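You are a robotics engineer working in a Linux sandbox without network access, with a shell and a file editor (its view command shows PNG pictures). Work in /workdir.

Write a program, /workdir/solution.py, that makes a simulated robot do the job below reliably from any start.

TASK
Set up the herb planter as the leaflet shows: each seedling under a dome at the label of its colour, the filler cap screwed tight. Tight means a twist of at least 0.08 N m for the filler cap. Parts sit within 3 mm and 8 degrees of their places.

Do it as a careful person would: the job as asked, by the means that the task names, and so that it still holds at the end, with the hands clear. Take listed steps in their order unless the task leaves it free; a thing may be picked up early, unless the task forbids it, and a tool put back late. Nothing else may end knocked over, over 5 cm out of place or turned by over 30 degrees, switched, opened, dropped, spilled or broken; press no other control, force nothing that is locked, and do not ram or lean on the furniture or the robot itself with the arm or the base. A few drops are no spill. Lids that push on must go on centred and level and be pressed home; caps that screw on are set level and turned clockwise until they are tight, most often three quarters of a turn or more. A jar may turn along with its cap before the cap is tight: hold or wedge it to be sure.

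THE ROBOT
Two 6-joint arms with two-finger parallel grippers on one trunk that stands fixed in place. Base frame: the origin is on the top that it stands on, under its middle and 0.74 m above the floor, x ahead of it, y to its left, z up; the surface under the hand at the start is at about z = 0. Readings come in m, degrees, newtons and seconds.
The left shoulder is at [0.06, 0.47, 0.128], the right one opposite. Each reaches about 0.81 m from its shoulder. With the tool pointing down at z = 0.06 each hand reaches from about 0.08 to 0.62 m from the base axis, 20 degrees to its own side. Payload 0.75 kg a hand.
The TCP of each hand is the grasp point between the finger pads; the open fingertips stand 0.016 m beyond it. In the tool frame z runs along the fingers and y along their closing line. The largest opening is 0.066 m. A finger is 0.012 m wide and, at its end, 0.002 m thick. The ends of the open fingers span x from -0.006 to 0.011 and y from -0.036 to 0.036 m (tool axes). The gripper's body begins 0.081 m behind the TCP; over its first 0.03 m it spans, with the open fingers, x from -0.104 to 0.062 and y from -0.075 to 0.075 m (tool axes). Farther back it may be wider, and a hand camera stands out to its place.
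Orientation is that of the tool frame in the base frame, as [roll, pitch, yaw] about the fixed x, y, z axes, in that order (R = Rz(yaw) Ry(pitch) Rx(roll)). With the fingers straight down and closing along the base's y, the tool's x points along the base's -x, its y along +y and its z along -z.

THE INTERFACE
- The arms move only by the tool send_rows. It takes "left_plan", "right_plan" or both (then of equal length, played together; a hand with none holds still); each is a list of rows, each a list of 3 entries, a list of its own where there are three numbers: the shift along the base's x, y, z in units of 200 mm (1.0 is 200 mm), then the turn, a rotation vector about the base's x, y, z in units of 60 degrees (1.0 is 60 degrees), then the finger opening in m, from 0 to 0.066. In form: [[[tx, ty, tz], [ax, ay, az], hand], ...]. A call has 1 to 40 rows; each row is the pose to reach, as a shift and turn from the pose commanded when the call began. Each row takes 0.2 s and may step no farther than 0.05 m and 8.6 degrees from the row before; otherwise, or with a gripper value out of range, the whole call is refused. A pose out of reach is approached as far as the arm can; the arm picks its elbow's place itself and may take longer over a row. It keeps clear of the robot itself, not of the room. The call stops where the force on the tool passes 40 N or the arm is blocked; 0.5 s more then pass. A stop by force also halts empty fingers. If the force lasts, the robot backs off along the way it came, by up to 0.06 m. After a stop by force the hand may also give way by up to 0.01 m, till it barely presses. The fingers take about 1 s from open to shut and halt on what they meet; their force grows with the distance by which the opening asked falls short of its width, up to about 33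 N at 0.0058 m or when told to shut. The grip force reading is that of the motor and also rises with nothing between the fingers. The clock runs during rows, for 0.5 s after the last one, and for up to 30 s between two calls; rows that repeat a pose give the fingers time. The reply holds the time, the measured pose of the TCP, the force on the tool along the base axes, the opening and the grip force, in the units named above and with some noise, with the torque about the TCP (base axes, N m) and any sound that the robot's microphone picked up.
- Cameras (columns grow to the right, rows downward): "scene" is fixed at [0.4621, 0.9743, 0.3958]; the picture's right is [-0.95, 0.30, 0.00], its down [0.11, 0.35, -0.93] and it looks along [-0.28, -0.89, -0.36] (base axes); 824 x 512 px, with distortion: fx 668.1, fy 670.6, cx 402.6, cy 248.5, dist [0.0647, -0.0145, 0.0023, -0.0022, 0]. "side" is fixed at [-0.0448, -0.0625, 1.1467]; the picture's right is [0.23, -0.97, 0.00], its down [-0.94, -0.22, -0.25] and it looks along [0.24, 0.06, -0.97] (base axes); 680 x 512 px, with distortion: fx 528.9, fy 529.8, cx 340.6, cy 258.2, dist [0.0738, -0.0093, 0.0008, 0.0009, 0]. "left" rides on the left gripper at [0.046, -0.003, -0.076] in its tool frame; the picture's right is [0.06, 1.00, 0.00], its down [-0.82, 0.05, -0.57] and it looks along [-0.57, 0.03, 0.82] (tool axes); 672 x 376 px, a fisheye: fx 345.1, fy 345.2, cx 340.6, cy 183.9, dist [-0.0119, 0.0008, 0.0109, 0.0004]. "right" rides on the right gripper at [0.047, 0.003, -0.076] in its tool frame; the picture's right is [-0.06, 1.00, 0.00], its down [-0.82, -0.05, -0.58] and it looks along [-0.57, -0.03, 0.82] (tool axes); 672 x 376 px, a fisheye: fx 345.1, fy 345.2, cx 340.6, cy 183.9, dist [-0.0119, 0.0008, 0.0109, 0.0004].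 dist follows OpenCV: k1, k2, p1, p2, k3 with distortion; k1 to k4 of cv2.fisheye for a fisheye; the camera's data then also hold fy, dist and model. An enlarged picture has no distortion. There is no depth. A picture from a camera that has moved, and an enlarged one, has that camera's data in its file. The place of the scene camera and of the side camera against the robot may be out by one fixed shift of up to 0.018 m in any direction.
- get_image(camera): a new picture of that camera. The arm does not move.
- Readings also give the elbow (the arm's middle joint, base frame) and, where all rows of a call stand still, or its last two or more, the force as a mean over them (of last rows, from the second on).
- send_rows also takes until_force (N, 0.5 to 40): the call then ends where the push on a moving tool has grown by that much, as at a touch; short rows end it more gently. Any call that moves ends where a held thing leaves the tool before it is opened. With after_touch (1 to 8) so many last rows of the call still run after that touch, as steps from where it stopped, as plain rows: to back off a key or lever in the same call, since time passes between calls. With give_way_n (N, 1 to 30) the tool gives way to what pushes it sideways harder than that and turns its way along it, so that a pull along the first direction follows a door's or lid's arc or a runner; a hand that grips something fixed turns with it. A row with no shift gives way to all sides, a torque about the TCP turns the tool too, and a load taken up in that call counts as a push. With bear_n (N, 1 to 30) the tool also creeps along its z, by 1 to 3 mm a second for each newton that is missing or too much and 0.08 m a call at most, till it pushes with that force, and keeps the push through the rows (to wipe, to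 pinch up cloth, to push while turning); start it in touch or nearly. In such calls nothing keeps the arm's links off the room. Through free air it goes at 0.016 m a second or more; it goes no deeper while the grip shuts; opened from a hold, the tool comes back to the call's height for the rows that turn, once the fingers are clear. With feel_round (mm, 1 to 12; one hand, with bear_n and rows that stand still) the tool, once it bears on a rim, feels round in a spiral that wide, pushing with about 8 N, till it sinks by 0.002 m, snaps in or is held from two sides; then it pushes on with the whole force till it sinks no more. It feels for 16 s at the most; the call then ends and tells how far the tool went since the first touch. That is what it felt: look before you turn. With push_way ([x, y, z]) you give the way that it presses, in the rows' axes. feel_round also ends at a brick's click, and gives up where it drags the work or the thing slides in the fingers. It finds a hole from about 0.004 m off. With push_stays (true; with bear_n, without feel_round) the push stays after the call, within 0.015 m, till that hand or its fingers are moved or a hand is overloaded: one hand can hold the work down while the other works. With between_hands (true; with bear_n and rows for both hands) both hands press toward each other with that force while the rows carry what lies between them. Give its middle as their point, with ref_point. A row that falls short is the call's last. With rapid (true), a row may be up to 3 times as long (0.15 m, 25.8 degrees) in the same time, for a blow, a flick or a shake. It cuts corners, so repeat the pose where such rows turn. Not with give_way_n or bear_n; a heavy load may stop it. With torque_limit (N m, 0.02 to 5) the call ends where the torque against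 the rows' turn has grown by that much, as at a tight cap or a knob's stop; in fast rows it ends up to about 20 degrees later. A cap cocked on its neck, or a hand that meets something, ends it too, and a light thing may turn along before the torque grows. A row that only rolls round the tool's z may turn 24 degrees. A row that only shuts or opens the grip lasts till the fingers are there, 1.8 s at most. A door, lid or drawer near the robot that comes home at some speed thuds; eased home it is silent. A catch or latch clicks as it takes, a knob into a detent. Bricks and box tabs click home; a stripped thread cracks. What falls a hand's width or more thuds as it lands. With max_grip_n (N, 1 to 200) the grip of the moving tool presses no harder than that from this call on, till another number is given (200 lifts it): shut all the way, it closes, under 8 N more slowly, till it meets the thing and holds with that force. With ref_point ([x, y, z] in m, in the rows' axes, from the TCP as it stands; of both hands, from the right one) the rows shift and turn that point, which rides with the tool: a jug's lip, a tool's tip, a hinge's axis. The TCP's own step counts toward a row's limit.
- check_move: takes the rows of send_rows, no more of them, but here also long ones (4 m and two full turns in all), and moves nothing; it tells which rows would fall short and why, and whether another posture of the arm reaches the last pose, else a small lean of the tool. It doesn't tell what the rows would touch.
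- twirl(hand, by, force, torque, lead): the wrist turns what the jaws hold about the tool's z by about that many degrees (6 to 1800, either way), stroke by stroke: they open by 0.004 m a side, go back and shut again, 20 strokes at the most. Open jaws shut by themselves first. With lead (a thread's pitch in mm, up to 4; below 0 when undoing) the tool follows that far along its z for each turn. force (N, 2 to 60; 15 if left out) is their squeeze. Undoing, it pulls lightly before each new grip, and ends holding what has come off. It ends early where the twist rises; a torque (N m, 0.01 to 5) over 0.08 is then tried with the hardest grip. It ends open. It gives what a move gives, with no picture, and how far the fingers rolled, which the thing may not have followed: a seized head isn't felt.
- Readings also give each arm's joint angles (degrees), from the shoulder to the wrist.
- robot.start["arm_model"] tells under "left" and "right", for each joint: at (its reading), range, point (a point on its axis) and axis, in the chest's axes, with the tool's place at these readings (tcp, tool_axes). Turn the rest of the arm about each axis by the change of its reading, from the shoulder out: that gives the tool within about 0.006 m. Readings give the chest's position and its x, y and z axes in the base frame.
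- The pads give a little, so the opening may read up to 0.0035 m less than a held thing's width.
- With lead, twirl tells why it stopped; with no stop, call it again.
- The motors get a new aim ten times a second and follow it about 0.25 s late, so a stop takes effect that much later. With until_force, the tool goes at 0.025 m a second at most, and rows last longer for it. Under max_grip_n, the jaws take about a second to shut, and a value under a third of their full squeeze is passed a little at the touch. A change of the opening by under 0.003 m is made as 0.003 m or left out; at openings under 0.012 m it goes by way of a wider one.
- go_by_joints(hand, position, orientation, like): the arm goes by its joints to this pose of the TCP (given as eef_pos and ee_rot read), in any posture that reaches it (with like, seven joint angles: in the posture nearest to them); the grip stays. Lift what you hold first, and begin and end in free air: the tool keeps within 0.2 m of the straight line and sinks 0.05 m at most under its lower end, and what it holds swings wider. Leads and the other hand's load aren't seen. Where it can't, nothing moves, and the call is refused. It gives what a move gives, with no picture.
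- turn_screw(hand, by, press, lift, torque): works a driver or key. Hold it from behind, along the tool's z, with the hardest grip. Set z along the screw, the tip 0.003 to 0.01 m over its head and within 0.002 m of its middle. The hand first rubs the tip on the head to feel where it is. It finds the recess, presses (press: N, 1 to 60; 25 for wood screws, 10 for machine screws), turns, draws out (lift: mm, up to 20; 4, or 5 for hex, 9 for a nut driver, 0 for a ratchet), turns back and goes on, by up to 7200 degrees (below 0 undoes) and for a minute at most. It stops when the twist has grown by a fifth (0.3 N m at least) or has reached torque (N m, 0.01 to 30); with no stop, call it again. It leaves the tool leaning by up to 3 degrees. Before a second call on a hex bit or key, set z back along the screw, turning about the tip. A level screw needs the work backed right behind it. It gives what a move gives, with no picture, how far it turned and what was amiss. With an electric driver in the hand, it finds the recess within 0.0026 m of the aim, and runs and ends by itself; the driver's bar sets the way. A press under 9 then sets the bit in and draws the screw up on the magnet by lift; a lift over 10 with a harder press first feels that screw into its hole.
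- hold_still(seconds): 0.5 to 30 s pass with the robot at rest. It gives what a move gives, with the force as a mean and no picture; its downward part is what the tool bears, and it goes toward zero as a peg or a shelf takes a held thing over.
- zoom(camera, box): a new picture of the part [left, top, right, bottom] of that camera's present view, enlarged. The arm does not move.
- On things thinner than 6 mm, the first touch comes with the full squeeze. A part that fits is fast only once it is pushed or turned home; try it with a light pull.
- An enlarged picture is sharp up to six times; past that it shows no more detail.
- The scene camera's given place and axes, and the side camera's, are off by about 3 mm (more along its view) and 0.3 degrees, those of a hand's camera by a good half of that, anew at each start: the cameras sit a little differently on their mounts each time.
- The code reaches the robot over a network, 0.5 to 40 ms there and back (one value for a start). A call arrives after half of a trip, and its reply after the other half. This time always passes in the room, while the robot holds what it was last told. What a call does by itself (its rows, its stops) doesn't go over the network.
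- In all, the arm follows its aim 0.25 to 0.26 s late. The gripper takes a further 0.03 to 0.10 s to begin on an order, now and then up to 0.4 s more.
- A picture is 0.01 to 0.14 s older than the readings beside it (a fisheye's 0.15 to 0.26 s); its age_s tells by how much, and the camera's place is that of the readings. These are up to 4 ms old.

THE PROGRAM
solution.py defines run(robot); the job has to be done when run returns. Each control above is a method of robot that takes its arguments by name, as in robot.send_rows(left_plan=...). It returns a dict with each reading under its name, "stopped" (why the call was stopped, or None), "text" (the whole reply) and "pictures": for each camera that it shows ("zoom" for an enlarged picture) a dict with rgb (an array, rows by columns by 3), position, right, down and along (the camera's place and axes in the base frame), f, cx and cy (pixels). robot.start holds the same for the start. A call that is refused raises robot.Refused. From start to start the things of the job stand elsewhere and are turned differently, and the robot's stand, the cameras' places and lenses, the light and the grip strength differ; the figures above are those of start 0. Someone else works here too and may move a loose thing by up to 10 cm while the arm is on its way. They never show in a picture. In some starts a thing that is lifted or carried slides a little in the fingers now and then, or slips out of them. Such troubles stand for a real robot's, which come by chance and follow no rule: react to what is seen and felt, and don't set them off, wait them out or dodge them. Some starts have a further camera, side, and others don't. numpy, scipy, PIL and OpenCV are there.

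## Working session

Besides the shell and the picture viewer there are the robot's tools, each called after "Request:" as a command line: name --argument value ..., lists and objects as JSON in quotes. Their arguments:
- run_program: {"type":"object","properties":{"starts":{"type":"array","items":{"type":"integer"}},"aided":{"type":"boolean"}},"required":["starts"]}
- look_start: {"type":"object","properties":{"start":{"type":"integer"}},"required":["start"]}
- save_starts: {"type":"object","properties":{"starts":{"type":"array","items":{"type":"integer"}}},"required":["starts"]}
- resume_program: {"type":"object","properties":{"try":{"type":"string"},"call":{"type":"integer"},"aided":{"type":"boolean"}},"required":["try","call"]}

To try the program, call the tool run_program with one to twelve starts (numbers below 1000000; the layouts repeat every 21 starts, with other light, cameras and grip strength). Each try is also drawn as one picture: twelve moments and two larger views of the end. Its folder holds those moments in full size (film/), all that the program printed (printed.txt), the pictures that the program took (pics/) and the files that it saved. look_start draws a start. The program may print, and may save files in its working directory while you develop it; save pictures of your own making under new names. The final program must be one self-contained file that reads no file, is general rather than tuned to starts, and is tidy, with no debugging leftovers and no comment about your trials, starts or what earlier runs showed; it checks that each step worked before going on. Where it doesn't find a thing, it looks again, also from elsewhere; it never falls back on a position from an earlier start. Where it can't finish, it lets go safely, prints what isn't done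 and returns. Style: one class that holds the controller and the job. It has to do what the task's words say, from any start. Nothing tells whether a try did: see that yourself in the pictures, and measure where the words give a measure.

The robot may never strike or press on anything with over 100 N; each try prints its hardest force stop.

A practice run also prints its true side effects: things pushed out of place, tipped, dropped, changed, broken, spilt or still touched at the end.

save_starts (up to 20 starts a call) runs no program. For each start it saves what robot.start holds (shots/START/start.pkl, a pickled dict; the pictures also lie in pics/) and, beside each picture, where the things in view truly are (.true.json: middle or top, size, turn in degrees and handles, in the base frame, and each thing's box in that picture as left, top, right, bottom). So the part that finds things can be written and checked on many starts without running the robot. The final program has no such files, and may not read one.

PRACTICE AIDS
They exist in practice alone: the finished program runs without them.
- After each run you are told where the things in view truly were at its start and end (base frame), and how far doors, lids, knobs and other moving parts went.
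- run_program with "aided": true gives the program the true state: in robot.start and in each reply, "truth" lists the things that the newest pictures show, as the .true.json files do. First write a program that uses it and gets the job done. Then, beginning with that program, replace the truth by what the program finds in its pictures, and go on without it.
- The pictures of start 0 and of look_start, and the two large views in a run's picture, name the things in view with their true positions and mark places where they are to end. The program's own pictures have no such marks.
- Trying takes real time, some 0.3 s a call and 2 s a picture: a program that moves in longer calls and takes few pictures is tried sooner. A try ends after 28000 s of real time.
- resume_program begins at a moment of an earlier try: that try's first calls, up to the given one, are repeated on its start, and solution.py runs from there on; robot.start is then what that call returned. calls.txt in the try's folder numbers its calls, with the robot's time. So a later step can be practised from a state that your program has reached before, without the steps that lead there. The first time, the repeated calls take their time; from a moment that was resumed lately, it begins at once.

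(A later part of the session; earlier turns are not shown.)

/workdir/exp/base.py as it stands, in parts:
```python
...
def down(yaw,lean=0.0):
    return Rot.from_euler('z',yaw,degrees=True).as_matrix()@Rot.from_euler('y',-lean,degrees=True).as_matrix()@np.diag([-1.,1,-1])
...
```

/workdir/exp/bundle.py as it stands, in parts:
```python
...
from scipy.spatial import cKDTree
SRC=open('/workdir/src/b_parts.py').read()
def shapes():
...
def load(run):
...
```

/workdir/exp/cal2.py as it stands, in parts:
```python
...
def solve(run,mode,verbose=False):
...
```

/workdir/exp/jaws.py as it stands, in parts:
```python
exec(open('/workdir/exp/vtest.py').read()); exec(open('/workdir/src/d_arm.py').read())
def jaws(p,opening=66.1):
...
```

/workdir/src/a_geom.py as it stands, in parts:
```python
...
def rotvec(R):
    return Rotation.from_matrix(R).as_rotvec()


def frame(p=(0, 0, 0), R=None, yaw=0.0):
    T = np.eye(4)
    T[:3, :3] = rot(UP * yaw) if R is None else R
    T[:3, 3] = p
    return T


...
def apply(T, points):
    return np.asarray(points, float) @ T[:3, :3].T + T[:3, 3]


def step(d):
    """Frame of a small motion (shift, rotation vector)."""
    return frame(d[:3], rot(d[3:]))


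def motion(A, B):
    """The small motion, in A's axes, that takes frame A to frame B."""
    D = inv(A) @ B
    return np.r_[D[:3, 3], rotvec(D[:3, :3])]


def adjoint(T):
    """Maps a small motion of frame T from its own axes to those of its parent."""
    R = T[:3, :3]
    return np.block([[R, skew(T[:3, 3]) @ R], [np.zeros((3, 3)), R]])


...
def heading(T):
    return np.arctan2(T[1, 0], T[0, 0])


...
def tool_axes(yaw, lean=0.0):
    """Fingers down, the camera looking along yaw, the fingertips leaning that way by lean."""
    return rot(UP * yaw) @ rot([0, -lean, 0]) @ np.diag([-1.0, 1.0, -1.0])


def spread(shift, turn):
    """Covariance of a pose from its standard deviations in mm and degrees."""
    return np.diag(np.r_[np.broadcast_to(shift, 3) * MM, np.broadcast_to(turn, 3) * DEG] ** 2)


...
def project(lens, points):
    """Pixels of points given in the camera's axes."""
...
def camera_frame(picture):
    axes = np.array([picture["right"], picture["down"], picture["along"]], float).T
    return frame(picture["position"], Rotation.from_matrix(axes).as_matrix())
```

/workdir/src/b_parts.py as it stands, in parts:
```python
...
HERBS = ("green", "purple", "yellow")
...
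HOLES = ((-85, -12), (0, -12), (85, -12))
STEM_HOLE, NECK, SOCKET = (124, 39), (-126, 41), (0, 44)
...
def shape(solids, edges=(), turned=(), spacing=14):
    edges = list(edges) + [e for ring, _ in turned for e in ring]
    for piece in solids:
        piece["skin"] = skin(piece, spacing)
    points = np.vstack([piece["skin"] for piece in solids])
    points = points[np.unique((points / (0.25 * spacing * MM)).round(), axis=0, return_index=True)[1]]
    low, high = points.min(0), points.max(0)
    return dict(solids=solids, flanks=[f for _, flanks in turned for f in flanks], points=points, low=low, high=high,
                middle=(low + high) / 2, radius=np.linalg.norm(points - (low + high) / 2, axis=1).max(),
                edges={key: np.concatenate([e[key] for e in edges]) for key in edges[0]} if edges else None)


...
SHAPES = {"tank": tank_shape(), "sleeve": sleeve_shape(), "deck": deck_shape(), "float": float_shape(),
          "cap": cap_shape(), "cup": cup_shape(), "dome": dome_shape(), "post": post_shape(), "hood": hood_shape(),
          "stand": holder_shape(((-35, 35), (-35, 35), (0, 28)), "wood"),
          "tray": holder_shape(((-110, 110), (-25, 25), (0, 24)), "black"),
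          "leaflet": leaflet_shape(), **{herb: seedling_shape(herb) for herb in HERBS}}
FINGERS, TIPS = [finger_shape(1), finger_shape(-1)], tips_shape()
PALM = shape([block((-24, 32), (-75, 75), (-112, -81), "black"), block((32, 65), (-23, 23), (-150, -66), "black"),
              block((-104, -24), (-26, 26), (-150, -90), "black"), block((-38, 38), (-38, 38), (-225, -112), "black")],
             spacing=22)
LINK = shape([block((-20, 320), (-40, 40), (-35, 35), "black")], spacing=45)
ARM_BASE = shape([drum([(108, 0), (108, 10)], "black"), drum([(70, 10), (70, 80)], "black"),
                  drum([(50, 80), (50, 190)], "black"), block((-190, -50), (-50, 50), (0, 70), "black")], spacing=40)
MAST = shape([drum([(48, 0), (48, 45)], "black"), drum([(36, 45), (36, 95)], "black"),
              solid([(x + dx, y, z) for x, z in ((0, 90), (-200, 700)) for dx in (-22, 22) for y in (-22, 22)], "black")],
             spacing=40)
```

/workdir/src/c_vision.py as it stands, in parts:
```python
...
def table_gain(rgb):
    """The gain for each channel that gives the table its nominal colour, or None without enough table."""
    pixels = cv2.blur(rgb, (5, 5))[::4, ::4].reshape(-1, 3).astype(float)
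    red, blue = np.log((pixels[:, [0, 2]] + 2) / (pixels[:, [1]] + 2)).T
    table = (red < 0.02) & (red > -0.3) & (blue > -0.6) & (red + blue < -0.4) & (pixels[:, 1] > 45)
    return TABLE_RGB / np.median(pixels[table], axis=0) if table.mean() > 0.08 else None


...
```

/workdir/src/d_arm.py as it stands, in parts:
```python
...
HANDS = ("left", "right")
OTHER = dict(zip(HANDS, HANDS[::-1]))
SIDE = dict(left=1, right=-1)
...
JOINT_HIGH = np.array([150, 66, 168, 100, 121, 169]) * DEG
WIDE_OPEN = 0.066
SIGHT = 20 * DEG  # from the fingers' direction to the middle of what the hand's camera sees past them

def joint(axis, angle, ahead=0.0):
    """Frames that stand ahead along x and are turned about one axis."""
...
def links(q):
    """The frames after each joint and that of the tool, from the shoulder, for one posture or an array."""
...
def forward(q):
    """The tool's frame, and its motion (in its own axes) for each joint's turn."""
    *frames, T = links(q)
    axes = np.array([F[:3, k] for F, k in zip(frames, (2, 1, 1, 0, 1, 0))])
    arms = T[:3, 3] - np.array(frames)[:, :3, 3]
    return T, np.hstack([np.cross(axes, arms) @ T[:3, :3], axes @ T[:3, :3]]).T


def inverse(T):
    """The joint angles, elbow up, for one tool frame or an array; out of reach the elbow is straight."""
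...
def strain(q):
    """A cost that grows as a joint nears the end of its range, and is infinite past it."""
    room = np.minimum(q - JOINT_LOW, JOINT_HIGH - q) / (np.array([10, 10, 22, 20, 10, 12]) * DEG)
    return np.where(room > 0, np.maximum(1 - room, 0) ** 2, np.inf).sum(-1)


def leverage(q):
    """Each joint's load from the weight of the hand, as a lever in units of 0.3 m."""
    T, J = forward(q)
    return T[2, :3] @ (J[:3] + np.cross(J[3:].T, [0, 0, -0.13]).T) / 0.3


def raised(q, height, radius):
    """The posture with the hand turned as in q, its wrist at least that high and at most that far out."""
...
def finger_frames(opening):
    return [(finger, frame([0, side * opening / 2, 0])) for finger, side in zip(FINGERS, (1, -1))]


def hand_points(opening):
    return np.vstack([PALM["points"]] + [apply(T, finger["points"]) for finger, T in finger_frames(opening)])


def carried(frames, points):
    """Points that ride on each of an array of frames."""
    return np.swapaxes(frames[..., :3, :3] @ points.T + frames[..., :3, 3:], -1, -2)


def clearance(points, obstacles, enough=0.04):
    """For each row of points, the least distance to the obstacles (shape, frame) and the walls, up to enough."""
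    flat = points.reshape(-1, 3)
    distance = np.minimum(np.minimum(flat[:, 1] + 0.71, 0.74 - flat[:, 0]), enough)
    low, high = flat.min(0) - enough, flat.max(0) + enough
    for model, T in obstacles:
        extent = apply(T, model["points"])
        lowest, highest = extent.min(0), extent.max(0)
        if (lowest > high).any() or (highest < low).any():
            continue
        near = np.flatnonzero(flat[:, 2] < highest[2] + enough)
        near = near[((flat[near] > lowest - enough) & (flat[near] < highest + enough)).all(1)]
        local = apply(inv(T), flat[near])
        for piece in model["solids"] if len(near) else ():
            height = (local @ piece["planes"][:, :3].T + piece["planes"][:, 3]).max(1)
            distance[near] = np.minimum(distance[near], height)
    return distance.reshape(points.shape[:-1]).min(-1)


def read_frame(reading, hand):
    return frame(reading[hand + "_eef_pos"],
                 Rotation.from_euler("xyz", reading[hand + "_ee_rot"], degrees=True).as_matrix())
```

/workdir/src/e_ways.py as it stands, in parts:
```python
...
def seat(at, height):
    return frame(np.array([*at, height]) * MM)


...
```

```bash
cd /workdir && cat > src/f_planter.py <<'EOF'
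class Planter:
    """The controller and the job.

    All that is known is kept as a tree of frames (arm bases, hands, cameras, things) with one covariance, so
    that each picture corrects both the things' places and the arms' own errors. A step that goes wrong raises
    RuntimeError; the job then looks again and tries anew.
    """

    def __init__(self, robot):
        self.robot, self.nodes, self.cov, self.arms = robot, {}, np.zeros((0, 0)), {}
        self.floor = 0.18
        self.fixtures = [(MAST, np.eye(4))]
        for hand in HANDS:
            shoulder = frame(robot.start["chest position"] + np.array([0.06, 0.47 * SIDE[hand], 0]))
            mount = inv(read_frame(robot.start, hand)) @ camera_frame(robot.start["pictures"][hand])
            self.arms[hand] = dict(shoulder=shoulder, mount=mount, q=np.zeros(6), error=np.zeros(18), lag=LAG.copy(),
                                   opening=WIDE_OPEN, gain=np.ones(3), holds=None)
            self.fixtures.append((ARM_BASE, frame(shoulder[:3, 3] * [1, 1, 0])))
            self.add(hand + " base", "table", shoulder, spread((8, 2.5, 2), (0.15, 0.3, 0.01)))
            self.add(hand, hand + " base", np.eye(4), np.diag(JOINT_ERROR ** 2))
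            self.add(hand + " camera", hand, mount, spread(1.9, 0.2))
        self.read(robot.start)
        for arm in self.arms.values():
            arm["aim"] = arm["q"].copy()

    # -------------------------------------------------------------- what is known

    def add(self, name, parent, pose, cov, kind=None):
        """Enters a frame that rides on its parent and is known within cov."""
        if name not in self.nodes:
            size = len(self.cov)
            self.cov = np.pad(self.cov, (0, len(cov)))
            self.nodes[name] = dict(at=slice(size, size + len(cov)), J=np.eye(6))
        node = self.nodes[name]
        node.update(parent=parent, pose=pose, kind=kind, shape=SHAPES.get(kind))
        self.cov[node["at"]] = self.cov[:, node["at"]] = 0
        self.cov[node["at"], node["at"]] = cov

    def place(self, name):
        return np.eye(4) if name == "table" else self.place(self.nodes[name]["parent"]) @ self.nodes[name]["pose"]

    def things(self, *kinds):
        return [name for name, node in self.nodes.items() if node["kind"] and (not kinds or node["kind"] in kinds)]

    def relation(self, a, b):
        """The pose of b in a's axes, and how it changes with the errors of all frames."""
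        T, H = self.place(b), np.zeros((6, len(self.cov)))
        for name, sign in ((a, -1), (b, 1)):
            while name != "table":
                node = self.nodes[name]
                H[:, node["at"]] += sign * adjoint(inv(T) @ self.place(name)) @ node["J"]
                name = node["parent"]
        return inv(self.place(a)) @ T, H

    def attach(self, name, parent):
        """Lets a thing ride on another from now on."""
        node = self.nodes[name]
        node["pose"], H = self.relation(parent, name)
        node["parent"] = parent
        self.cov[node["at"]] = H @ self.cov
        self.cov[:, node["at"]] = self.cov @ H.T

    def loosen(self, name, cov):
        at = self.nodes[name]["at"]
        self.cov[at, at] += cov

    def correct(self, change):
        for name, node in self.nodes.items():
            if name in self.arms:
                self.arms[name]["error"] += change[node["at"]]
                self.pose_hand(name)
            else:
                node["pose"] = node["pose"] @ step(change[node["at"]])

    def observe(self, a, b, info, vector):
        """Takes in a measurement of b's motion against a, given as information matrix and vector."""
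        before, total = self.relation(a, b)[0], np.zeros(len(self.cov))
        for _ in range(3):
            T, H = self.relation(a, b)
            gain = self.cov @ H.T @ np.linalg.inv(np.eye(6) + info @ H @ self.cov @ H.T)
            change = gain @ (vector - info @ (motion(before, T) - H @ total)) - total
            self.correct(change)
            total += change
            if np.abs(change).max() < 2e-3:
                break
        self.cov -= gain @ info @ H @ self.cov
        self.cov = (self.cov + self.cov.T) / 2

    def constrain(self, a, b, rows, offsets, deviations):
        """Takes in that b's motion against a, along each of rows, is about that offset."""
        weighted = np.array(rows, float).T / np.square(deviations)
        self.observe(a, b, weighted @ rows, weighted @ offsets)

    def doubt(self, a, b):
        """The standard deviation of b's origin against a, across b's z."""
        H = self.relation(a, b)[1][:2]
        return np.sqrt(np.linalg.eigvalsh(H @ self.cov @ H.T)[-1])

    def pose_hand(self, hand):
        arm, node = self.arms[hand], self.nodes[hand]
        offset, sag, play = arm["error"].reshape(3, 6)
        arm["bias"] = offset + sag * arm["lever"] + play
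        node["pose"], J = forward(arm["q"] + arm["bias"])
        node["J"] = np.hstack([J, J * arm["lever"], J])

    def read(self, reply):
        """Takes in the readings; what was known of a joint's play fades as the joint turns."""
        for hand, arm in self.arms.items():
            arm["tool"] = read_frame(reply, hand)
            q = inverse(inv(arm["shoulder"]) @ arm["tool"])
            kept = np.exp(-np.maximum(np.abs(q - arm["q"]) - 0.1 * DEG, 0) / (4 * DEG))
            at = np.arange(12, 18) + self.nodes[hand]["at"].start
            self.cov[at] *= kept[:, None]
            self.cov[:, at] *= kept
            self.cov[at, at] += (1 - kept ** 2) * JOINT_ERROR[12:] ** 2
            arm["error"][12:] *= kept
            arm.update(q=q, lever=leverage(q), width=reply[hand + "_grip_width"])
            self.pose_hand(hand)

    # -------------------------------------------------------------- room to move

    def posture(self, hand, tools):
        """The joint readings at which the tool truly is at these frames."""
        return inverse(inv(self.place(hand + " base")) @ tools) - self.arms[hand]["bias"]

    def body(self, hand, q):
        """The frames of upper arm, forearm and tool at these joint readings."""
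        frames = links(q + self.arms[hand]["bias"])
        return [self.place(hand + " base") @ frames[k] for k in (1, 2, -1)]

    def arm_shapes(self, hand):
        upper, fore, tool = self.body(hand, self.arms[hand]["q"])
        fingers = [(finger, tool @ T) for finger, T in finger_frames(self.arms[hand]["width"])]
        return [(LINK, upper), (LINK, fore), (PALM, tool)] + fingers

    def standing(self, without=()):
        return [(self.nodes[name]["shape"], self.place(name)) for name in self.things() if name not in without]

    def obstacles(self, hand, without=()):
        return self.standing((self.arms[hand]["holds"], *without)) + self.fixtures + self.arm_shapes(OTHER[hand])

    def room(self, hand, q):
        """How near the arm, with what it holds, comes to anything at each of these postures."""
        arm = self.arms[hand]
        points = hand_points(arm["width"])
        if arm["holds"]:
            node = self.nodes[arm["holds"]]
            points = np.vstack([points, apply(node["pose"], node["shape"]["points"])])
        _, fore, tool = self.body(hand, q)
        points = np.concatenate([carried(tool, points), carried(fore, LINK["points"])], -2)
        return np.minimum(clearance(points, self.obstacles(hand)), points[..., 2].min(-1) - self.floor)

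    def route(self, hand, goal):
        """The postures to pass on the way to goal, and the least room on that way."""
        start, best = self.arms[hand]["q"], None
        first, last = self.room(hand, np.array([start, goal]))
        for height, radius in ((None, 0), (0.25, 1), (0.32, 1), (0.39, 1), (0.32, 0.36), (0.45, 0.33), (0.45, 0.22)):
            corners = [start, goal]
            if height:
                corners[1:1] = raised(start, height, radius), raised(goal, height, radius)
            path = np.vstack([np.linspace(a, b, 2 + int(np.abs(b - a) @ SWING / 0.02))
                              for a, b in zip(corners, corners[1:])])
            gone = np.r_[0, np.cumsum(np.abs(np.diff(path, axis=0)) @ SWING)]
            wanted = np.minimum(np.minimum(first + 0.15 * gone, last + 0.15 * (gone[-1] - gone)) - 0.003, 0.025)
            spare = (self.room(hand, path) - wanted).min()
            if best is None or spare > best[1]:
                best = corners[1:], spare
            if spare >= 0:
                break
        return best

    # -------------------------------------------------------------- moving

    def call(self, control, **arguments):
        try:
            reply = getattr(self.robot, control)(**arguments)
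        except self.robot.Refused as refusal:
            raise RuntimeError(f"{control} was refused: {refusal}") from None
        if "left_eef_pos" in reply:
            self.read(reply)
        return reply

    def send(self, hand, aims, hold=0, **options):
        """Commands joint angles one after the other, as rows of the tool's poses."""
        arm, tools = self.arms[hand], []
        for before, aim in zip([arm["aim"], *aims], aims):
            d = motion(*links(np.array([before, aim]))[-1])
            count = int(max(np.linalg.norm(d[:3]) / 0.042, np.linalg.norm(d[3:]) / (7.8 * DEG))) + 1
            tools += [(q, links(q)[-1]) for q in np.linspace(before, aim, count + 1)[1:]]
        tools += tools[-1:] * hold
        while tools:
            origin, rows = links(arm["aim"])[-1], []
            while tools and len(rows) < 40:
                turn = rotvec(tools[0][1][:3, :3] @ origin[:3, :3].T)
                if np.linalg.norm(turn) > 160 * DEG:
                    break
                arm["aim"], T = tools.pop(0)
                rows.append([((T - origin)[:3, 3] / 0.2).tolist(), (turn / (60 * DEG)).tolist(), arm["opening"]])
            reply = self.call("send_rows", **{hand + "_plan": rows}, **options)
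            if reply["stopped"] or "out of reach" in reply["text"]:
                arm["aim"] = arm["q"].copy()
                raise RuntimeError(f"the {hand} arm was stopped: {reply['stopped'] or 'out of reach'}")

    def follow(self, hand, path, hold=1, free=True):
        """Moves through postures, leading each joint by its lag; in free air it learns that lag."""
        arm, aims, joints = self.arms[hand], [], np.arange(6)
        aim, start = arm["aim"], arm["q"]
        reached, way, led = start, np.zeros(6, int), np.zeros(6, bool)
        for q in path:
            turning = np.abs(q - reached) > 0.025 * DEG
            way, reached = np.where(turning, q > reached, way), np.where(turning, q, reached)
            aim, led = np.where(turning, q + arm["lag"][way, joints], aim), led | turning
            aims.append(aim)
        self.send(hand, aims, hold)
        if free:
            short = np.clip(reached - arm["q"], -0.6 * DEG, 0.6 * DEG) * led
            arm["lag"][way, joints] += short
            arm["lag"][1 - way, joints] += short * (np.abs(reached - start) > 5 * DEG)

    def travel(self, hand, goal):
        """Goes to a posture, over and round what is in the way."""
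        corners, spare = self.route(hand, goal)
        if spare < -0.012:
            raise RuntimeError(f"no free way for the {hand} arm")
        path, last = [], self.arms[hand]["q"]
        for corner in corners:
            turn = np.abs(corner - last)
            if turn.max() > 0.02 * DEG or corner is corners[-1]:
                path += [last + (corner - last) * share for share in eased(max(turn @ SWING / 0.05, turn.max() / (7 * DEG)))]
                last = corner
        self.follow(hand, path)

    def steer(self, hand, goal, free=True, stride=0.012):
        """Takes the tool straight to a frame nearby; returns the shift that is still missing."""
        start = self.place(hand)
        d = motion(start, goal)
        shares = eased(max(np.linalg.norm(d[:3]) / stride, np.linalg.norm(d[3:]) / (5 * DEG)))
        self.follow(hand, self.posture(hand, np.array([start @ step(d * share) for share in shares])), 2, free)
        return goal[:3, 3] - self.place(hand)[:3, 3]

    def settle(self, hand, goal, tolerance, tip=(0, 0, 0)):
        """Steers to a frame till a point that rides on the tool is that near its place."""
        for _ in range(4):
            if np.linalg.norm(apply(goal, tip) - apply(self.place(hand), tip)) < tolerance:
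                break
            self.steer(hand, goal)

    def relax(self, hand):
        """Takes the push off the joints without moving them."""
        self.send(hand, [self.arms[hand]["q"] + self.arms[hand]["lag"].mean(0)])

    def grip(self, hand, opening, **options):
        self.arms[hand]["opening"] = float(opening)
        self.send(hand, [self.arms[hand]["aim"]], 1, **options)

    def park(self, hand):
        home = self.posture(hand, frame([0.28, 0.44 * SIDE[hand], 0.3], tool_axes(0)))
        if np.abs(home - self.arms[hand]["q"]).max() > 8 * DEG:
            self.travel(hand, home)

    # -------------------------------------------------------------- looking

    def look(self, hand, point=None, span=0.1):
        """A picture of the hand's camera; with a point, an enlarged one of that much around it."""
        arm = self.arms[hand]
        if point is None:
            picture = self.call("get_image", camera=hand)["pictures"][hand]
            gain = table_gain(picture["rgb"])
            arm["gain"] = arm["gain"] if gain is None else gain
        else:
            lens = self.robot.start["pictures"][hand]
            point, size = apply(inv(self.place(hand + " camera")), point), np.array(lens["rgb"].shape[1::-1])
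            half = np.clip(span / 2 * lens["f"] / np.linalg.norm(point), 45, 180)
            middle = np.clip(project(lens, point), half, size - half)
            box = [int(value) for value in (*(middle - half), *(middle + half))]
            picture = self.call("zoom", camera=hand, box=box)["pictures"]["zoom"]
        return dict(rgb=(picture["rgb"] * arm["gain"]).astype(np.float32), lens=picture, maps={}, hand=hand,
                    blur=1.0 if point is None else 1.5, turn=inv(camera_frame(picture)) @ arm["tool"] @ arm["mount"])

    def eye(self, view):
        return self.place(view["hand"] + " camera") @ inv(view["turn"])

    def in_sight(self, view, things):
        """Of things (shape, place), those that a view may show, with their poses in its axes."""
        into, lens, near = inv(self.eye(view)), view["lens"], []
        field = np.hypot(lens["cx"], lens["cy"]) / lens["f"]
        for model, T in things:
            middle = apply(into @ T, model["middle"])
            distance = np.linalg.norm(middle)
            if distance < model["radius"] or np.arccos(middle[2] / distance) < field + np.arcsin(model["radius"] / distance):
                near.append((model, into @ T))
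        return near

    def robot_shapes(self, view):
        return self.fixtures + self.arm_shapes(OTHER[view["hand"]]) + self.arm_shapes(view["hand"])[-2:]

    def measure(self, view, name, leeway):
        """Fits a thing in a view, allowing for that much more than is known of its place."""
        T, H = self.relation(view["hand"] + " camera", name)
        others = self.in_sight(view, self.standing([name]) + self.robot_shapes(view))
        known = H @ self.cov @ H.T
        found = fit(view, self.nodes[name]["shape"], view["turn"] @ T, known + leeway, others)
        if found is None or found["edges"]["weight"].sum() < 14:
            return None
        soften = np.linalg.inv(np.eye(6) + 0.12 * found["info"] @ spread(0.15, 0.08)) * 0.12
        info, vector = soften @ found["info"], soften @ found["vector"]
        surprise = vector @ (np.linalg.solve(info + np.linalg.inv(spread(40, 30)), vector)
                             - np.linalg.solve(np.eye(6) + known @ info, known @ vector))
        return dict(found, info=info, vector=vector, surprise=surprise, pose=view["turn"] @ T @ step(found["d"]),
                    good=found["share"] > CUES[self.nodes[name]["kind"]][3])

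    def track(self, view, name, leeway=None):
        """Corrects a thing's place from a view: True if it is seen, False if it is not where it should show, and
        None if the view does not show that place. With leeway it may have moved by that much."""
        found = self.measure(view, name, spread(0.4, 0.3))
        if found and leeway is not None:
            farther = self.measure(view, name, leeway)
            if farther and farther["share"] > found["share"] + 0.08:
                found = farther
        if not found or not found["good"]:
            return found and False
        if found["surprise"] > 22:
            if leeway is None:
                return False
            self.loosen(name, leeway)
        self.observe(view["hand"] + " camera", name, found["info"], found["vector"])
        return True

    def find_tips(self, view):
        """Corrects the camera's place on the hand from the open fingertips."""
        T, H = self.relation(view["hand"] + " camera", view["hand"])
        found = fit(view, TIPS, view["turn"] @ T, H @ self.cov @ H.T + spread(0.3, 0.05))
        if found and found["share"] > 0.75:
            soften = np.linalg.inv(np.eye(6) + 0.3 * found["info"] @ spread((0.3, 0.2, 0.5), 0.2)) * 0.3
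            self.observe(view["hand"] + " camera", view["hand"], soften @ found["info"], soften @ found["vector"])

    def viewpoint(self, hand, point, distance, slant=25 * DEG, bearing=None, about=()):
        """A posture from which the camera sees a point past all things but those that the look is about, as near
        to that distance, that slant from upright and that bearing as it can; with its cost."""
        yaws, slants, distances = [a.ravel() for a in np.meshgrid(
            np.arange(24) * 15 * DEG, np.arange(-35, 76, 10) * DEG, distance * np.array([0.8, 1, 1.25, 1.6, 2.1]))]
        sights = np.stack([np.sin(slants) * np.cos(yaws), np.sin(slants) * np.sin(yaws), -np.cos(slants)], 1)
        eyes = point - sights * distances[:, None]
        tools = joint(2, yaws) @ joint(1, SIGHT - slants) @ frame(R=tool_axes(0))
        tools[:, :3, 3] = eyes - tools[:, :3, :3] @ self.nodes[hand + " camera"]["pose"][:3, 3]
        q = self.posture(hand, tools)
        cost = (strain(q) + 4 * np.log(distances / distance) ** 2 + ((np.abs(slants) - slant) / (25 * DEG)) ** 2
                + 0.6 * np.abs(q - self.arms[hand]["q"]) @ SWING)
        if bearing is not None:
            cost += 2 * np.sin(yaws - bearing) ** 2
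        order = np.argsort(cost)[:np.isfinite(cost).sum()]
        screens = self.obstacles(hand, about)
        for some in np.array_split(order, len(order) // 25 + 1) if len(order) else ():
            lines = eyes[some, None] + (point - eyes[some, None]) * np.linspace(0, 0.9, 30)[:, None]
            for k in some[(self.room(hand, q[some]) > 0.03) & (clearance(lines, screens) > 0.008)][:4]:
                if self.route(hand, q[k])[1] > -0.005:
                    return q[k], cost[k]
        return None, np.inf

    def inspect(self, hands, point, distance, **wishes):
        """A picture of a point by whichever of these hands has the better view."""
        views = {hand: self.viewpoint(hand, np.array(point, float), distance, **wishes) for hand in hands}
        hand = min(views, key=lambda hand: views[hand][1])
        if views[hand][0] is None:
            raise RuntimeError("no place to look from")
        self.arms[hand]["opening"] = WIDE_OPEN
        self.travel(hand, views[hand][0])
        return self.look(hand)

    # -------------------------------------------------------------- planning

    def grip_costs(self, hand, name, poses, careful):
        """The cost of each grip, and the best turn for it, on a part at each of these poses."""
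        model, how = self.nodes[name]["shape"], HANDLING[self.nodes[name]["kind"]]
        tools = poses[:, None, None] @ how["turns"] @ how["grips"][:, None]
        above = tools.copy()
        above[..., 2, 3] += max(how["rise"], how["hover"])
        q = self.posture(hand, tools)
        slant = np.arccos(np.clip(-tools[..., 2, 2], -1, 1))
        cost = strain(q) + 0.5 * strain(self.posture(hand, above)) + (slant / (40 * DEG)) ** 2
        cost += 0.1 * np.abs(q[..., 5]) + 0.3 * (tools[..., 2, 0] < -0.1)
        for k, pose in enumerate(poses) if careful else ():
            able = np.isfinite(cost[k])
            if able.any():
                others = self.standing([name]) + self.fixtures
                fingers = carried(tools[k][able], hand_points(how["opening"])[len(PALM["points"]):])
                rest = np.concatenate([carried(tools[k][able], PALM["points"]),
                                       carried(self.body(hand, q[k][able])[1], LINK["points"])], 1)
                cost[k][able] += crowding(fingers, others, 0.3 * MM, 6 * MM)
                cost[k][able] += crowding(rest, others + [(model, pose)], 5 * MM, 25 * MM)
        return cost.min(-1), cost.argmin(-1)

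    def free_spots(self, name):
        """Poses on the table where a part could be put down."""
        node = self.nodes[name]
        yaws = np.arange(0, 360, 15) * DEG if node["kind"] in SYMMETRY else [0]
        spots = np.array([frame([x, y, 0], yaw=yaw) for x in np.arange(0.08, 0.58, 0.03)
                          for y in np.arange(-0.45, 0.46, 0.03) for yaw in yaws])
        points = node["shape"]["points"]
        points = points[np.unique((points / 0.025).round(), axis=0, return_index=True)[1]]
        return spots[clearance(carried(spots, points), self.standing([name]) + self.fixtures) > 0.02]

    def plan(self, name, goal):
        """How to take a part to its goal, or else to a spot on the table from where it can be taken there: cost,
        hand, grip, the turns at both ends and that spot."""
        ends = {hand: self.grip_costs(hand, name, np.array([self.place(name), goal]), True) for hand in HANDS}
        best = min((dict(cost=cost[:, grip].sum(), hand=hand, grip=grip, turns=turn[:, grip], spot=None)
                    for hand, (cost, turn) in ends.items() for grip in range(cost.shape[1])), key=lambda way: way["cost"])
        if best["cost"] < RELAY_COST + 1:
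            return best
        spots = self.free_spots(name)

        def legs(poses, careful):
            costs = [self.grip_costs(hand, name, poses, careful) for hand in HANDS]
            totals = np.array([cost[:, None] + ends[hand][0] for hand, (cost, _) in zip(HANDS, costs)])
            return totals.min((0, 3)).sum(1) + RELAY_COST, totals[:, 0, 0], [turn[0] for _, turn in costs]

        hopes = legs(spots, False)[0] if len(spots) else []
        for k in np.argsort(hopes)[:60]:
            if hopes[k] > best["cost"] - 0.3:
                break
            (cost,), first, turns = legs(spots[k:k + 1], True)
            if cost < best["cost"]:
                side, grip = np.unravel_index(first.argmin(), first.shape)
                best = dict(cost=cost, hand=HANDS[side], grip=grip, spot=spots[k],
                            turns=(ends[HANDS[side]][1][0, grip], turns[side][grip]))
        return best

EOF
python3 - <<'EOF'
s=open('/workdir/src/d_arm.py').read()
s=s.replace('''WIDE_OPEN = 0.066
''','''# How far each joint's reading may be from the truth: a fixed part, a part that grows with its load, and its play.
JOINT_ERROR = np.array([1.5, 1.5, 1.5, 4, 4, 4, 0.01, 0.3, 0.3, 0.3, 0.3, 0.01, 0.04, 0.05, 0.05, 0.08, 0.08, 0.08]) * DEG
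# How far each joint's command is ahead of it when it has turned down, and up.
LAG = np.array([[-0.15, -1.45, -0.95, -0.15, -0.1, -0.2], [0.1, 0.6, -0.15, 0.15, 0.45, 0.2]]) * DEG
SWING = np.array([0.5, 0.4, 0.35, 0.15, 0.2, 0.1])  # about how far the hand goes for a radian of each joint
RELAY_COST = 1.5
WIDE_OPEN = 0.066
''')
s=s.replace('''def read_frame(''','''def crowding(points, obstacles, least, plenty):
    """A cost for each row of points that grows from plenty of room and is infinite under the least."""
    room = np.minimum(clearance(points, obstacles), points[..., 2].min(-1))
    return np.where(room < least, np.inf, np.maximum(1 - room / plenty, 0) ** 2)


def eased(steps):
    """The shares of a way, starting and ending gently, with none longer than one in that many steps."""
    t = np.linspace(0, 1, int(1.5 * steps) + 2)[1:]
    return t * t * (3 - 2 * t)


def read_frame(''')
s=s.replace('''        extent = apply(T, model["points"])
''','''        extent = apply(T, model["corners"])
''')
open('/workdir/src/d_arm.py','w').write(s)
s=open('/workdir/src/b_parts.py').read()
s=s.replace('''                middle=(low + high) / 2, radius=''','''                corners=points[ConvexHull(points).vertices], middle=(low + high) / 2,
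                radius=''')
open('/workdir/src/b_parts.py','w').write(s)
EOF
cat > exp/plantest.py <<'EOF'
import sys,pickle,json,time,glob
exec(''.join(open(f).read() for f in sorted(glob.glob('/workdir/src/[a-f]_*.py'))))
np.set_printoptions(precision=2,suppress=True,linewidth=200)
KIND={'planter tank':'tank','planter deck':'deck','level float':'float','planting cup':'cup','basil seedling':'green','shiso seedling':'purple','chive seedling':'yellow','seedling dome':'dome','lamp post':'post','lamp hood':'hood','filler cap':'cap','post holder':'stand','seedling holder':'tray'}
def truthT(t):
    T=frame([t['centre'][0],t['centre'][1],t['foot_top_z'][0]],yaw=t['yaw']*DEG)
    return T@frame([0,.0295,0]) if t['name']=='lamp hood' else T
def all_truth(k):
    out=[]
    for f in sorted(glob.glob(f'/workdir/shots/{k}/pics/*.true.json')):
        for t in json.load(open(f))['things']:
            if t['name'] in KIND and not any(u['name']==t['name'] and np.allclose(u['centre'],t['centre'],atol=.003) for u in out): out.append(t)
    return out
class Fake:
    def __init__(s,k): s.start=pickle.load(open(f'/workdir/shots/{k}/start.pkl','rb'))
def world(k):
    P=Planter(Fake(k)); n={}
    for t in all_truth(k):
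        kind=KIND[t['name']]; n[kind]=n.get(kind,0)+1
        P.add(kind+(' %d'%n[kind] if kind in('cup','dome') else ''),'table',truthT(t),spread(1,1),kind)
    D=P.place('deck'); far=apply(D,SHAPES['deck']['corners'])[:,0].max()
    P.add('leaflet','table',frame([max(.49,far+.02),0,0],yaw=-90*DEG),spread(1,1),'leaflet'); P.floor=0
    return P
if __name__=='__main__':
  for k in map(int,sys.argv[1:]):
    P=world(k); out=[]; t0=time.time()
    jobs=[('float','tank',seat(STEM_HOLE,4)),('deck','tank',seat((0,0),64)),('cap','deck',seat(NECK,17))]
    jobs+=[('cup %d'%(i+1),'deck',seat(HOLES[i],-22)) for i in range(3)]+[(HERBS[i],'cup %d'%(i+1),seat((0,0),3)) for i in range(3)]
    jobs+=[('dome %d'%(i+1),'cup %d'%(i+1),seat((0,0),39)) for i in range(3)]+[('post','deck',seat(SOCKET,14)),('hood','post',seat((0,0),134))]
    for name,parent,st in jobs:
        if name not in P.nodes or parent not in P.nodes: out.append(name+' ?'); continue
        txt=name+':'
        for leg in range(3):
            w=P.plan(name,P.place(parent)@st); how=HANDLING[P.nodes[name]['kind']]
            if not np.isfinite(w['cost']): txt+=' NONE'; break
            txt+=' %s%+d(%.1f)'%(w['hand'][0],(w['grip']%17-8)*7.5,w['cost'])
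            if w['spot'] is None: break
            txt+='@%.2f,%.2f'%tuple(w['spot'][:2,3])+(',%d'%(heading(w['spot'])/DEG) if name in SYMMETRY else ''); P.nodes[name]['pose']=w['spot']
        P.add(name,parent,st,spread(1,1),P.nodes[name]['kind']); out.append(txt)
    print(k,'%.0fs'%(time.time()-t0),' | '.join(out),flush=True)
EOF
(python3 exp/plantest.py 0 1 2 3 4 5 6 7 8 9 > tmp/p1.txt 2>&1 &) ; python3 exp/plantest.py 10 11 12 13 14 15 16 17 18 19 > tmp/p2.txt 2>&1; sleep 5; cat tmp/p1.txt tmp/p2.txt
```

```text
0 19s float: r+0(0.1) | deck: l+0(0.1) | cap: r+0(2.4)@0.35,-0.00 l+0(0.3) | cup 1: l+0(0.1) | cup 2: l+0(0.1) | cup 3: l+0(0.1) | green: l+0(0.0) | purple: l+0(0.0) | yellow: l+0(0.0) | dome 1: l-30(1.6) | dome 2: r-15(0.6) | dome 3: r+0(0.0) | post: r-30(1.5) | hood: l+0(0.2)
1 5s float: r+0(0.0) | deck: l-7(0.6) | cap: r-37(2.5) | cup 1: l+0(0.1) | cup 2: l+0(0.1) | cup 3: l+0(0.2) | green: l+0(0.0) | purple: l+0(0.0) | yellow: l+0(0.2) | dome 1: r-30(1.5) | dome 2: r-15(0.5) | dome 3: r+0(0.0) | post: r-30(1.6) | hood: l-7(0.5)
2 6s float: r+0(0.0) | deck: r-15(0.9) | cap: r-22(1.3) | cup 1: l+0(0.1) | cup 2: l+0(0.2) | cup 3: l-7(0.4) | green: l+0(0.0) | purple: l+0(0.0) | yellow: l-7(0.4) | dome 1: r-15(0.8) | dome 2: r+0(0.0) | dome 3: r+0(0.1) | post: r-15(0.6) | hood: l-7(0.6)
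3 10s float: r+0(0.1) | deck: r-15(0.8) | cap: r-15(0.9) | cup 1: l+0(0.1) | cup 2: l-7(0.6) | cup 3: l-30(1.6) | green: l+0(0.0) | purple: l-15(0.5) | yellow: l-30(1.7) | dome 1: r-7(0.3) | dome 2: r+0(0.0) | dome 3: r+0(0.0) | post: r-7(0.5) | hood: l+0(2.1)@0.14,0.06,-59 r-7(0.6)
4 5s float: r-7(0.4) | deck: r+0(0.3) | cap: r+0(0.3) | cup 1: l-15(0.6) | cup 2: l-7(0.3) | cup 3: l+0(0.1) | green: l-15(0.6) | purple: l+0(0.1) | yellow: l+0(0.0) | dome 1: r+0(0.0) | dome 2: r+0(0.0) | dome 3: r-7(0.4) | post: r+0(0.1) | hood: l+15(1.1)
5 17s float: r+0(0.0) | deck: r-15(0.8) | cap: r+0(2.4)@0.08,-0.09 l+0(0.3) | cup 1: l+0(0.1) | cup 2: l+0(0.1) | cup 3: l+0(0.1) | green: l+0(0.0) | purple: l+0(0.0) | yellow: l+0(0.0) | dome 1: r-37(2.1) | dome 2: r-15(0.7) | dome 3: r+0(0.1) | post: r-30(1.6) | hood: l+0(0.2)
6 5s float: r+0(0.0) | deck: l-7(0.6) | cap: r-30(2.0) | cup 1: l+0(0.1) | cup 2: l-7(0.3) | cup 3: l-7(0.4) | green: l+0(0.0) | purple: l+0(0.0) | yellow: l-7(0.4) | dome 1: r-22(1.2) | dome 2: r-7(0.4) | dome 3: r+0(0.0) | post: r-22(1.2) | hood: l+15(0.9)
7 5s float: r+0(0.3) | deck: r+0(0.2) | cap: r+0(0.3) | cup 1: l+0(0.1) | cup 2: l-15(0.7) | cup 3: r-22(1.4) | green: l+0(0.0) | purple: l-15(0.6) | yellow: l-37(2.2) | dome 1: r+0(0.0) | dome 2: r+0(0.0) | dome 3: r+0(0.0) | post: r+0(0.2) | hood: l+30(2.0)
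8 9s float: r+0(0.0) | deck: r-22(1.1) | cap: r-22(1.2) | cup 1: l+0(0.1) | cup 2: l+0(0.2) | cup 3: l-7(0.4) | green: l+0(0.0) | purple: l+0(0.1) | yellow: l-7(0.4) | dome 1: r-15(0.6) | dome 2: r+0(0.0) | dome 3: r+0(0.0) | post: r-15(0.8) | hood: l-22(3.2)@0.32,0.21,-45 l+7(0.7)
9 2s float: r+0(0.0) | deck: r+0(0.1) | cap: r-7(0.6) | cup 1: l+0(0.1) | cup 2: l-7(0.4) | cup 3: l-30(1.5) | green: l-7(0.3) | purple: l-7(0.4) | yellow: l-30(1.4) | dome 1: r+0(0.2) | dome 2: r+0(0.0) | dome 3: r+0(0.0) | post: r+0(0.2) | hood: l-37(2.1)
10 6s float: r+0(0.0) | deck: r+0(0.2) | cap: r-7(0.6) | cup 1: l+0(0.1) | cup 2: l-15(0.7) | cup 3: l-37(2.2) | green: l+0(0.0) | purple: l-15(0.7) | yellow: l-37(2.2) | dome 1: r+0(0.1) | dome 2: r+0(0.0) | dome 3: r+0(0.0) | post: r+0(0.2) | hood: l-37(2.2)
11 6s float: r+0(0.0) | deck: r-22(1.1) | cap: r-30(1.9) | cup 1: l+0(0.1) | cup 2: l+0(0.1) | cup 3: l-15(0.6) | green: l+0(0.0) | purple: l+0(0.0) | yellow: l-15(0.6) | dome 1: r-22(1.1) | dome 2: r-7(0.3) | dome 3: r+0(0.0) | post: r-22(1.1) | hood: l-15(1.0)
12 13s float: r-7(0.3) | deck: r+0(0.1) | cap: r+0(0.3) | cup 1: r-30(1.6) | cup 2: r+0(0.2) | cup 3: l+0(0.1) | green: l-30(1.5) | purple: l-7(0.5) | yellow: l+0(0.0) | dome 1: r+0(0.0) | dome 2: r+0(0.0) | dome 3: r-7(0.3) | post: r+0(0.2) | hood: NONE
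13 12s float: r+0(0.1) | deck: r+0(0.4) | cap: r-7(0.6) | cup 1: l+0(0.1) | cup 2: l-15(0.7) | cup 3: l-37(2.1) | green: l+0(0.0) | purple: l-15(0.7) | yellow: l+0(1.7)@0.17,-0.03 r+0(0.1) | dome 1: r+0(0.1) | dome 2: r+0(0.0) | dome 3: r+0(0.0) | post: r+0(0.2) | hood: l+0(2.0)@0.14,-0.00,-90 r+0(0.1)
14 5s float: r+0(0.0) | deck: r+0(0.2) | cap: r-7(0.7) | cup 1: l+0(0.1) | cup 2: l-15(0.6) | cup 3: l-30(2.1) | green: l+0(0.0) | purple: l-15(0.6) | yellow: l-37(2.1) | dome 1: r+0(0.1) | dome 2: r+0(0.0) | dome 3: r+0(0.0) | post: r+0(0.2) | hood: l-37(2.3)
15 17s float: r-30(1.6) | deck: r-22(2.5)@0.56,-0.42,45 r+0(0.1) | cap: r+0(0.3) | cup 1: l-7(0.4) | cup 2: l+0(0.1) | cup 3: l+0(0.1) | green: l-7(0.4) | purple: l+0(0.0) | yellow: l+0(0.0) | dome 1: r+0(0.0) | dome 2: r-15(0.6) | dome 3: r-30(1.6) | post: r-15(0.8) | hood: l+0(0.3)
16 6s float: r+0(0.0) | deck: r+0(0.1) | cap: r+0(0.3) | cup 1: l+0(0.1) | cup 2: l-15(0.6) | cup 3: l-30(1.6) | green: l+0(0.0) | purple: l-15(0.6) | yellow: l-30(1.8) | dome 1: r+0(0.0) | dome 2: r+0(0.0) | dome 3: r+0(0.0) | post: r+0(0.2) | hood: l-37(2.2)
17 6s float: r+0(0.0) | deck: r+0(0.3) | cap: r-22(1.4) | cup 1: l+0(0.1) | cup 2: l+0(0.1) | cup 3: l-7(0.4) | green: l+0(0.0) | purple: l+0(0.0) | yellow: l-7(0.3) | dome 1: r-22(0.9) | dome 2: r+0(0.1) | dome 3: r+0(0.0) | post: r+15(1.1) | hood: l-15(0.7)
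18 5s float: r-7(0.4) | deck: r-7(0.3) | cap: r+0(0.3) | cup 1: l-22(1.3) | cup 2: l-7(0.4) | cup 3: l+0(0.1) | green: l-30(1.4) | purple: l-7(0.4) | yellow: l+0(0.0) | dome 1: r+0(0.0) | dome 2: r+0(0.0) | dome 3: r-7(0.4) | post: r+0(0.1) | hood: l-22(1.2)
19 5s float: r+0(0.0) | deck: r+0(0.3) | cap: r-7(0.6) | cup 1: l+0(0.1) | cup 2: l-7(0.4) | cup 3: l-30(1.5) | green: l+0(0.0) | purple: l-7(0.5) | yellow: l-30(1.5) | dome 1: r+0(0.0) | dome 2: r+0(0.0) | dome 3: r+0(0.0) | post: r+0(0.2) | hood: l-30(1.6)
```

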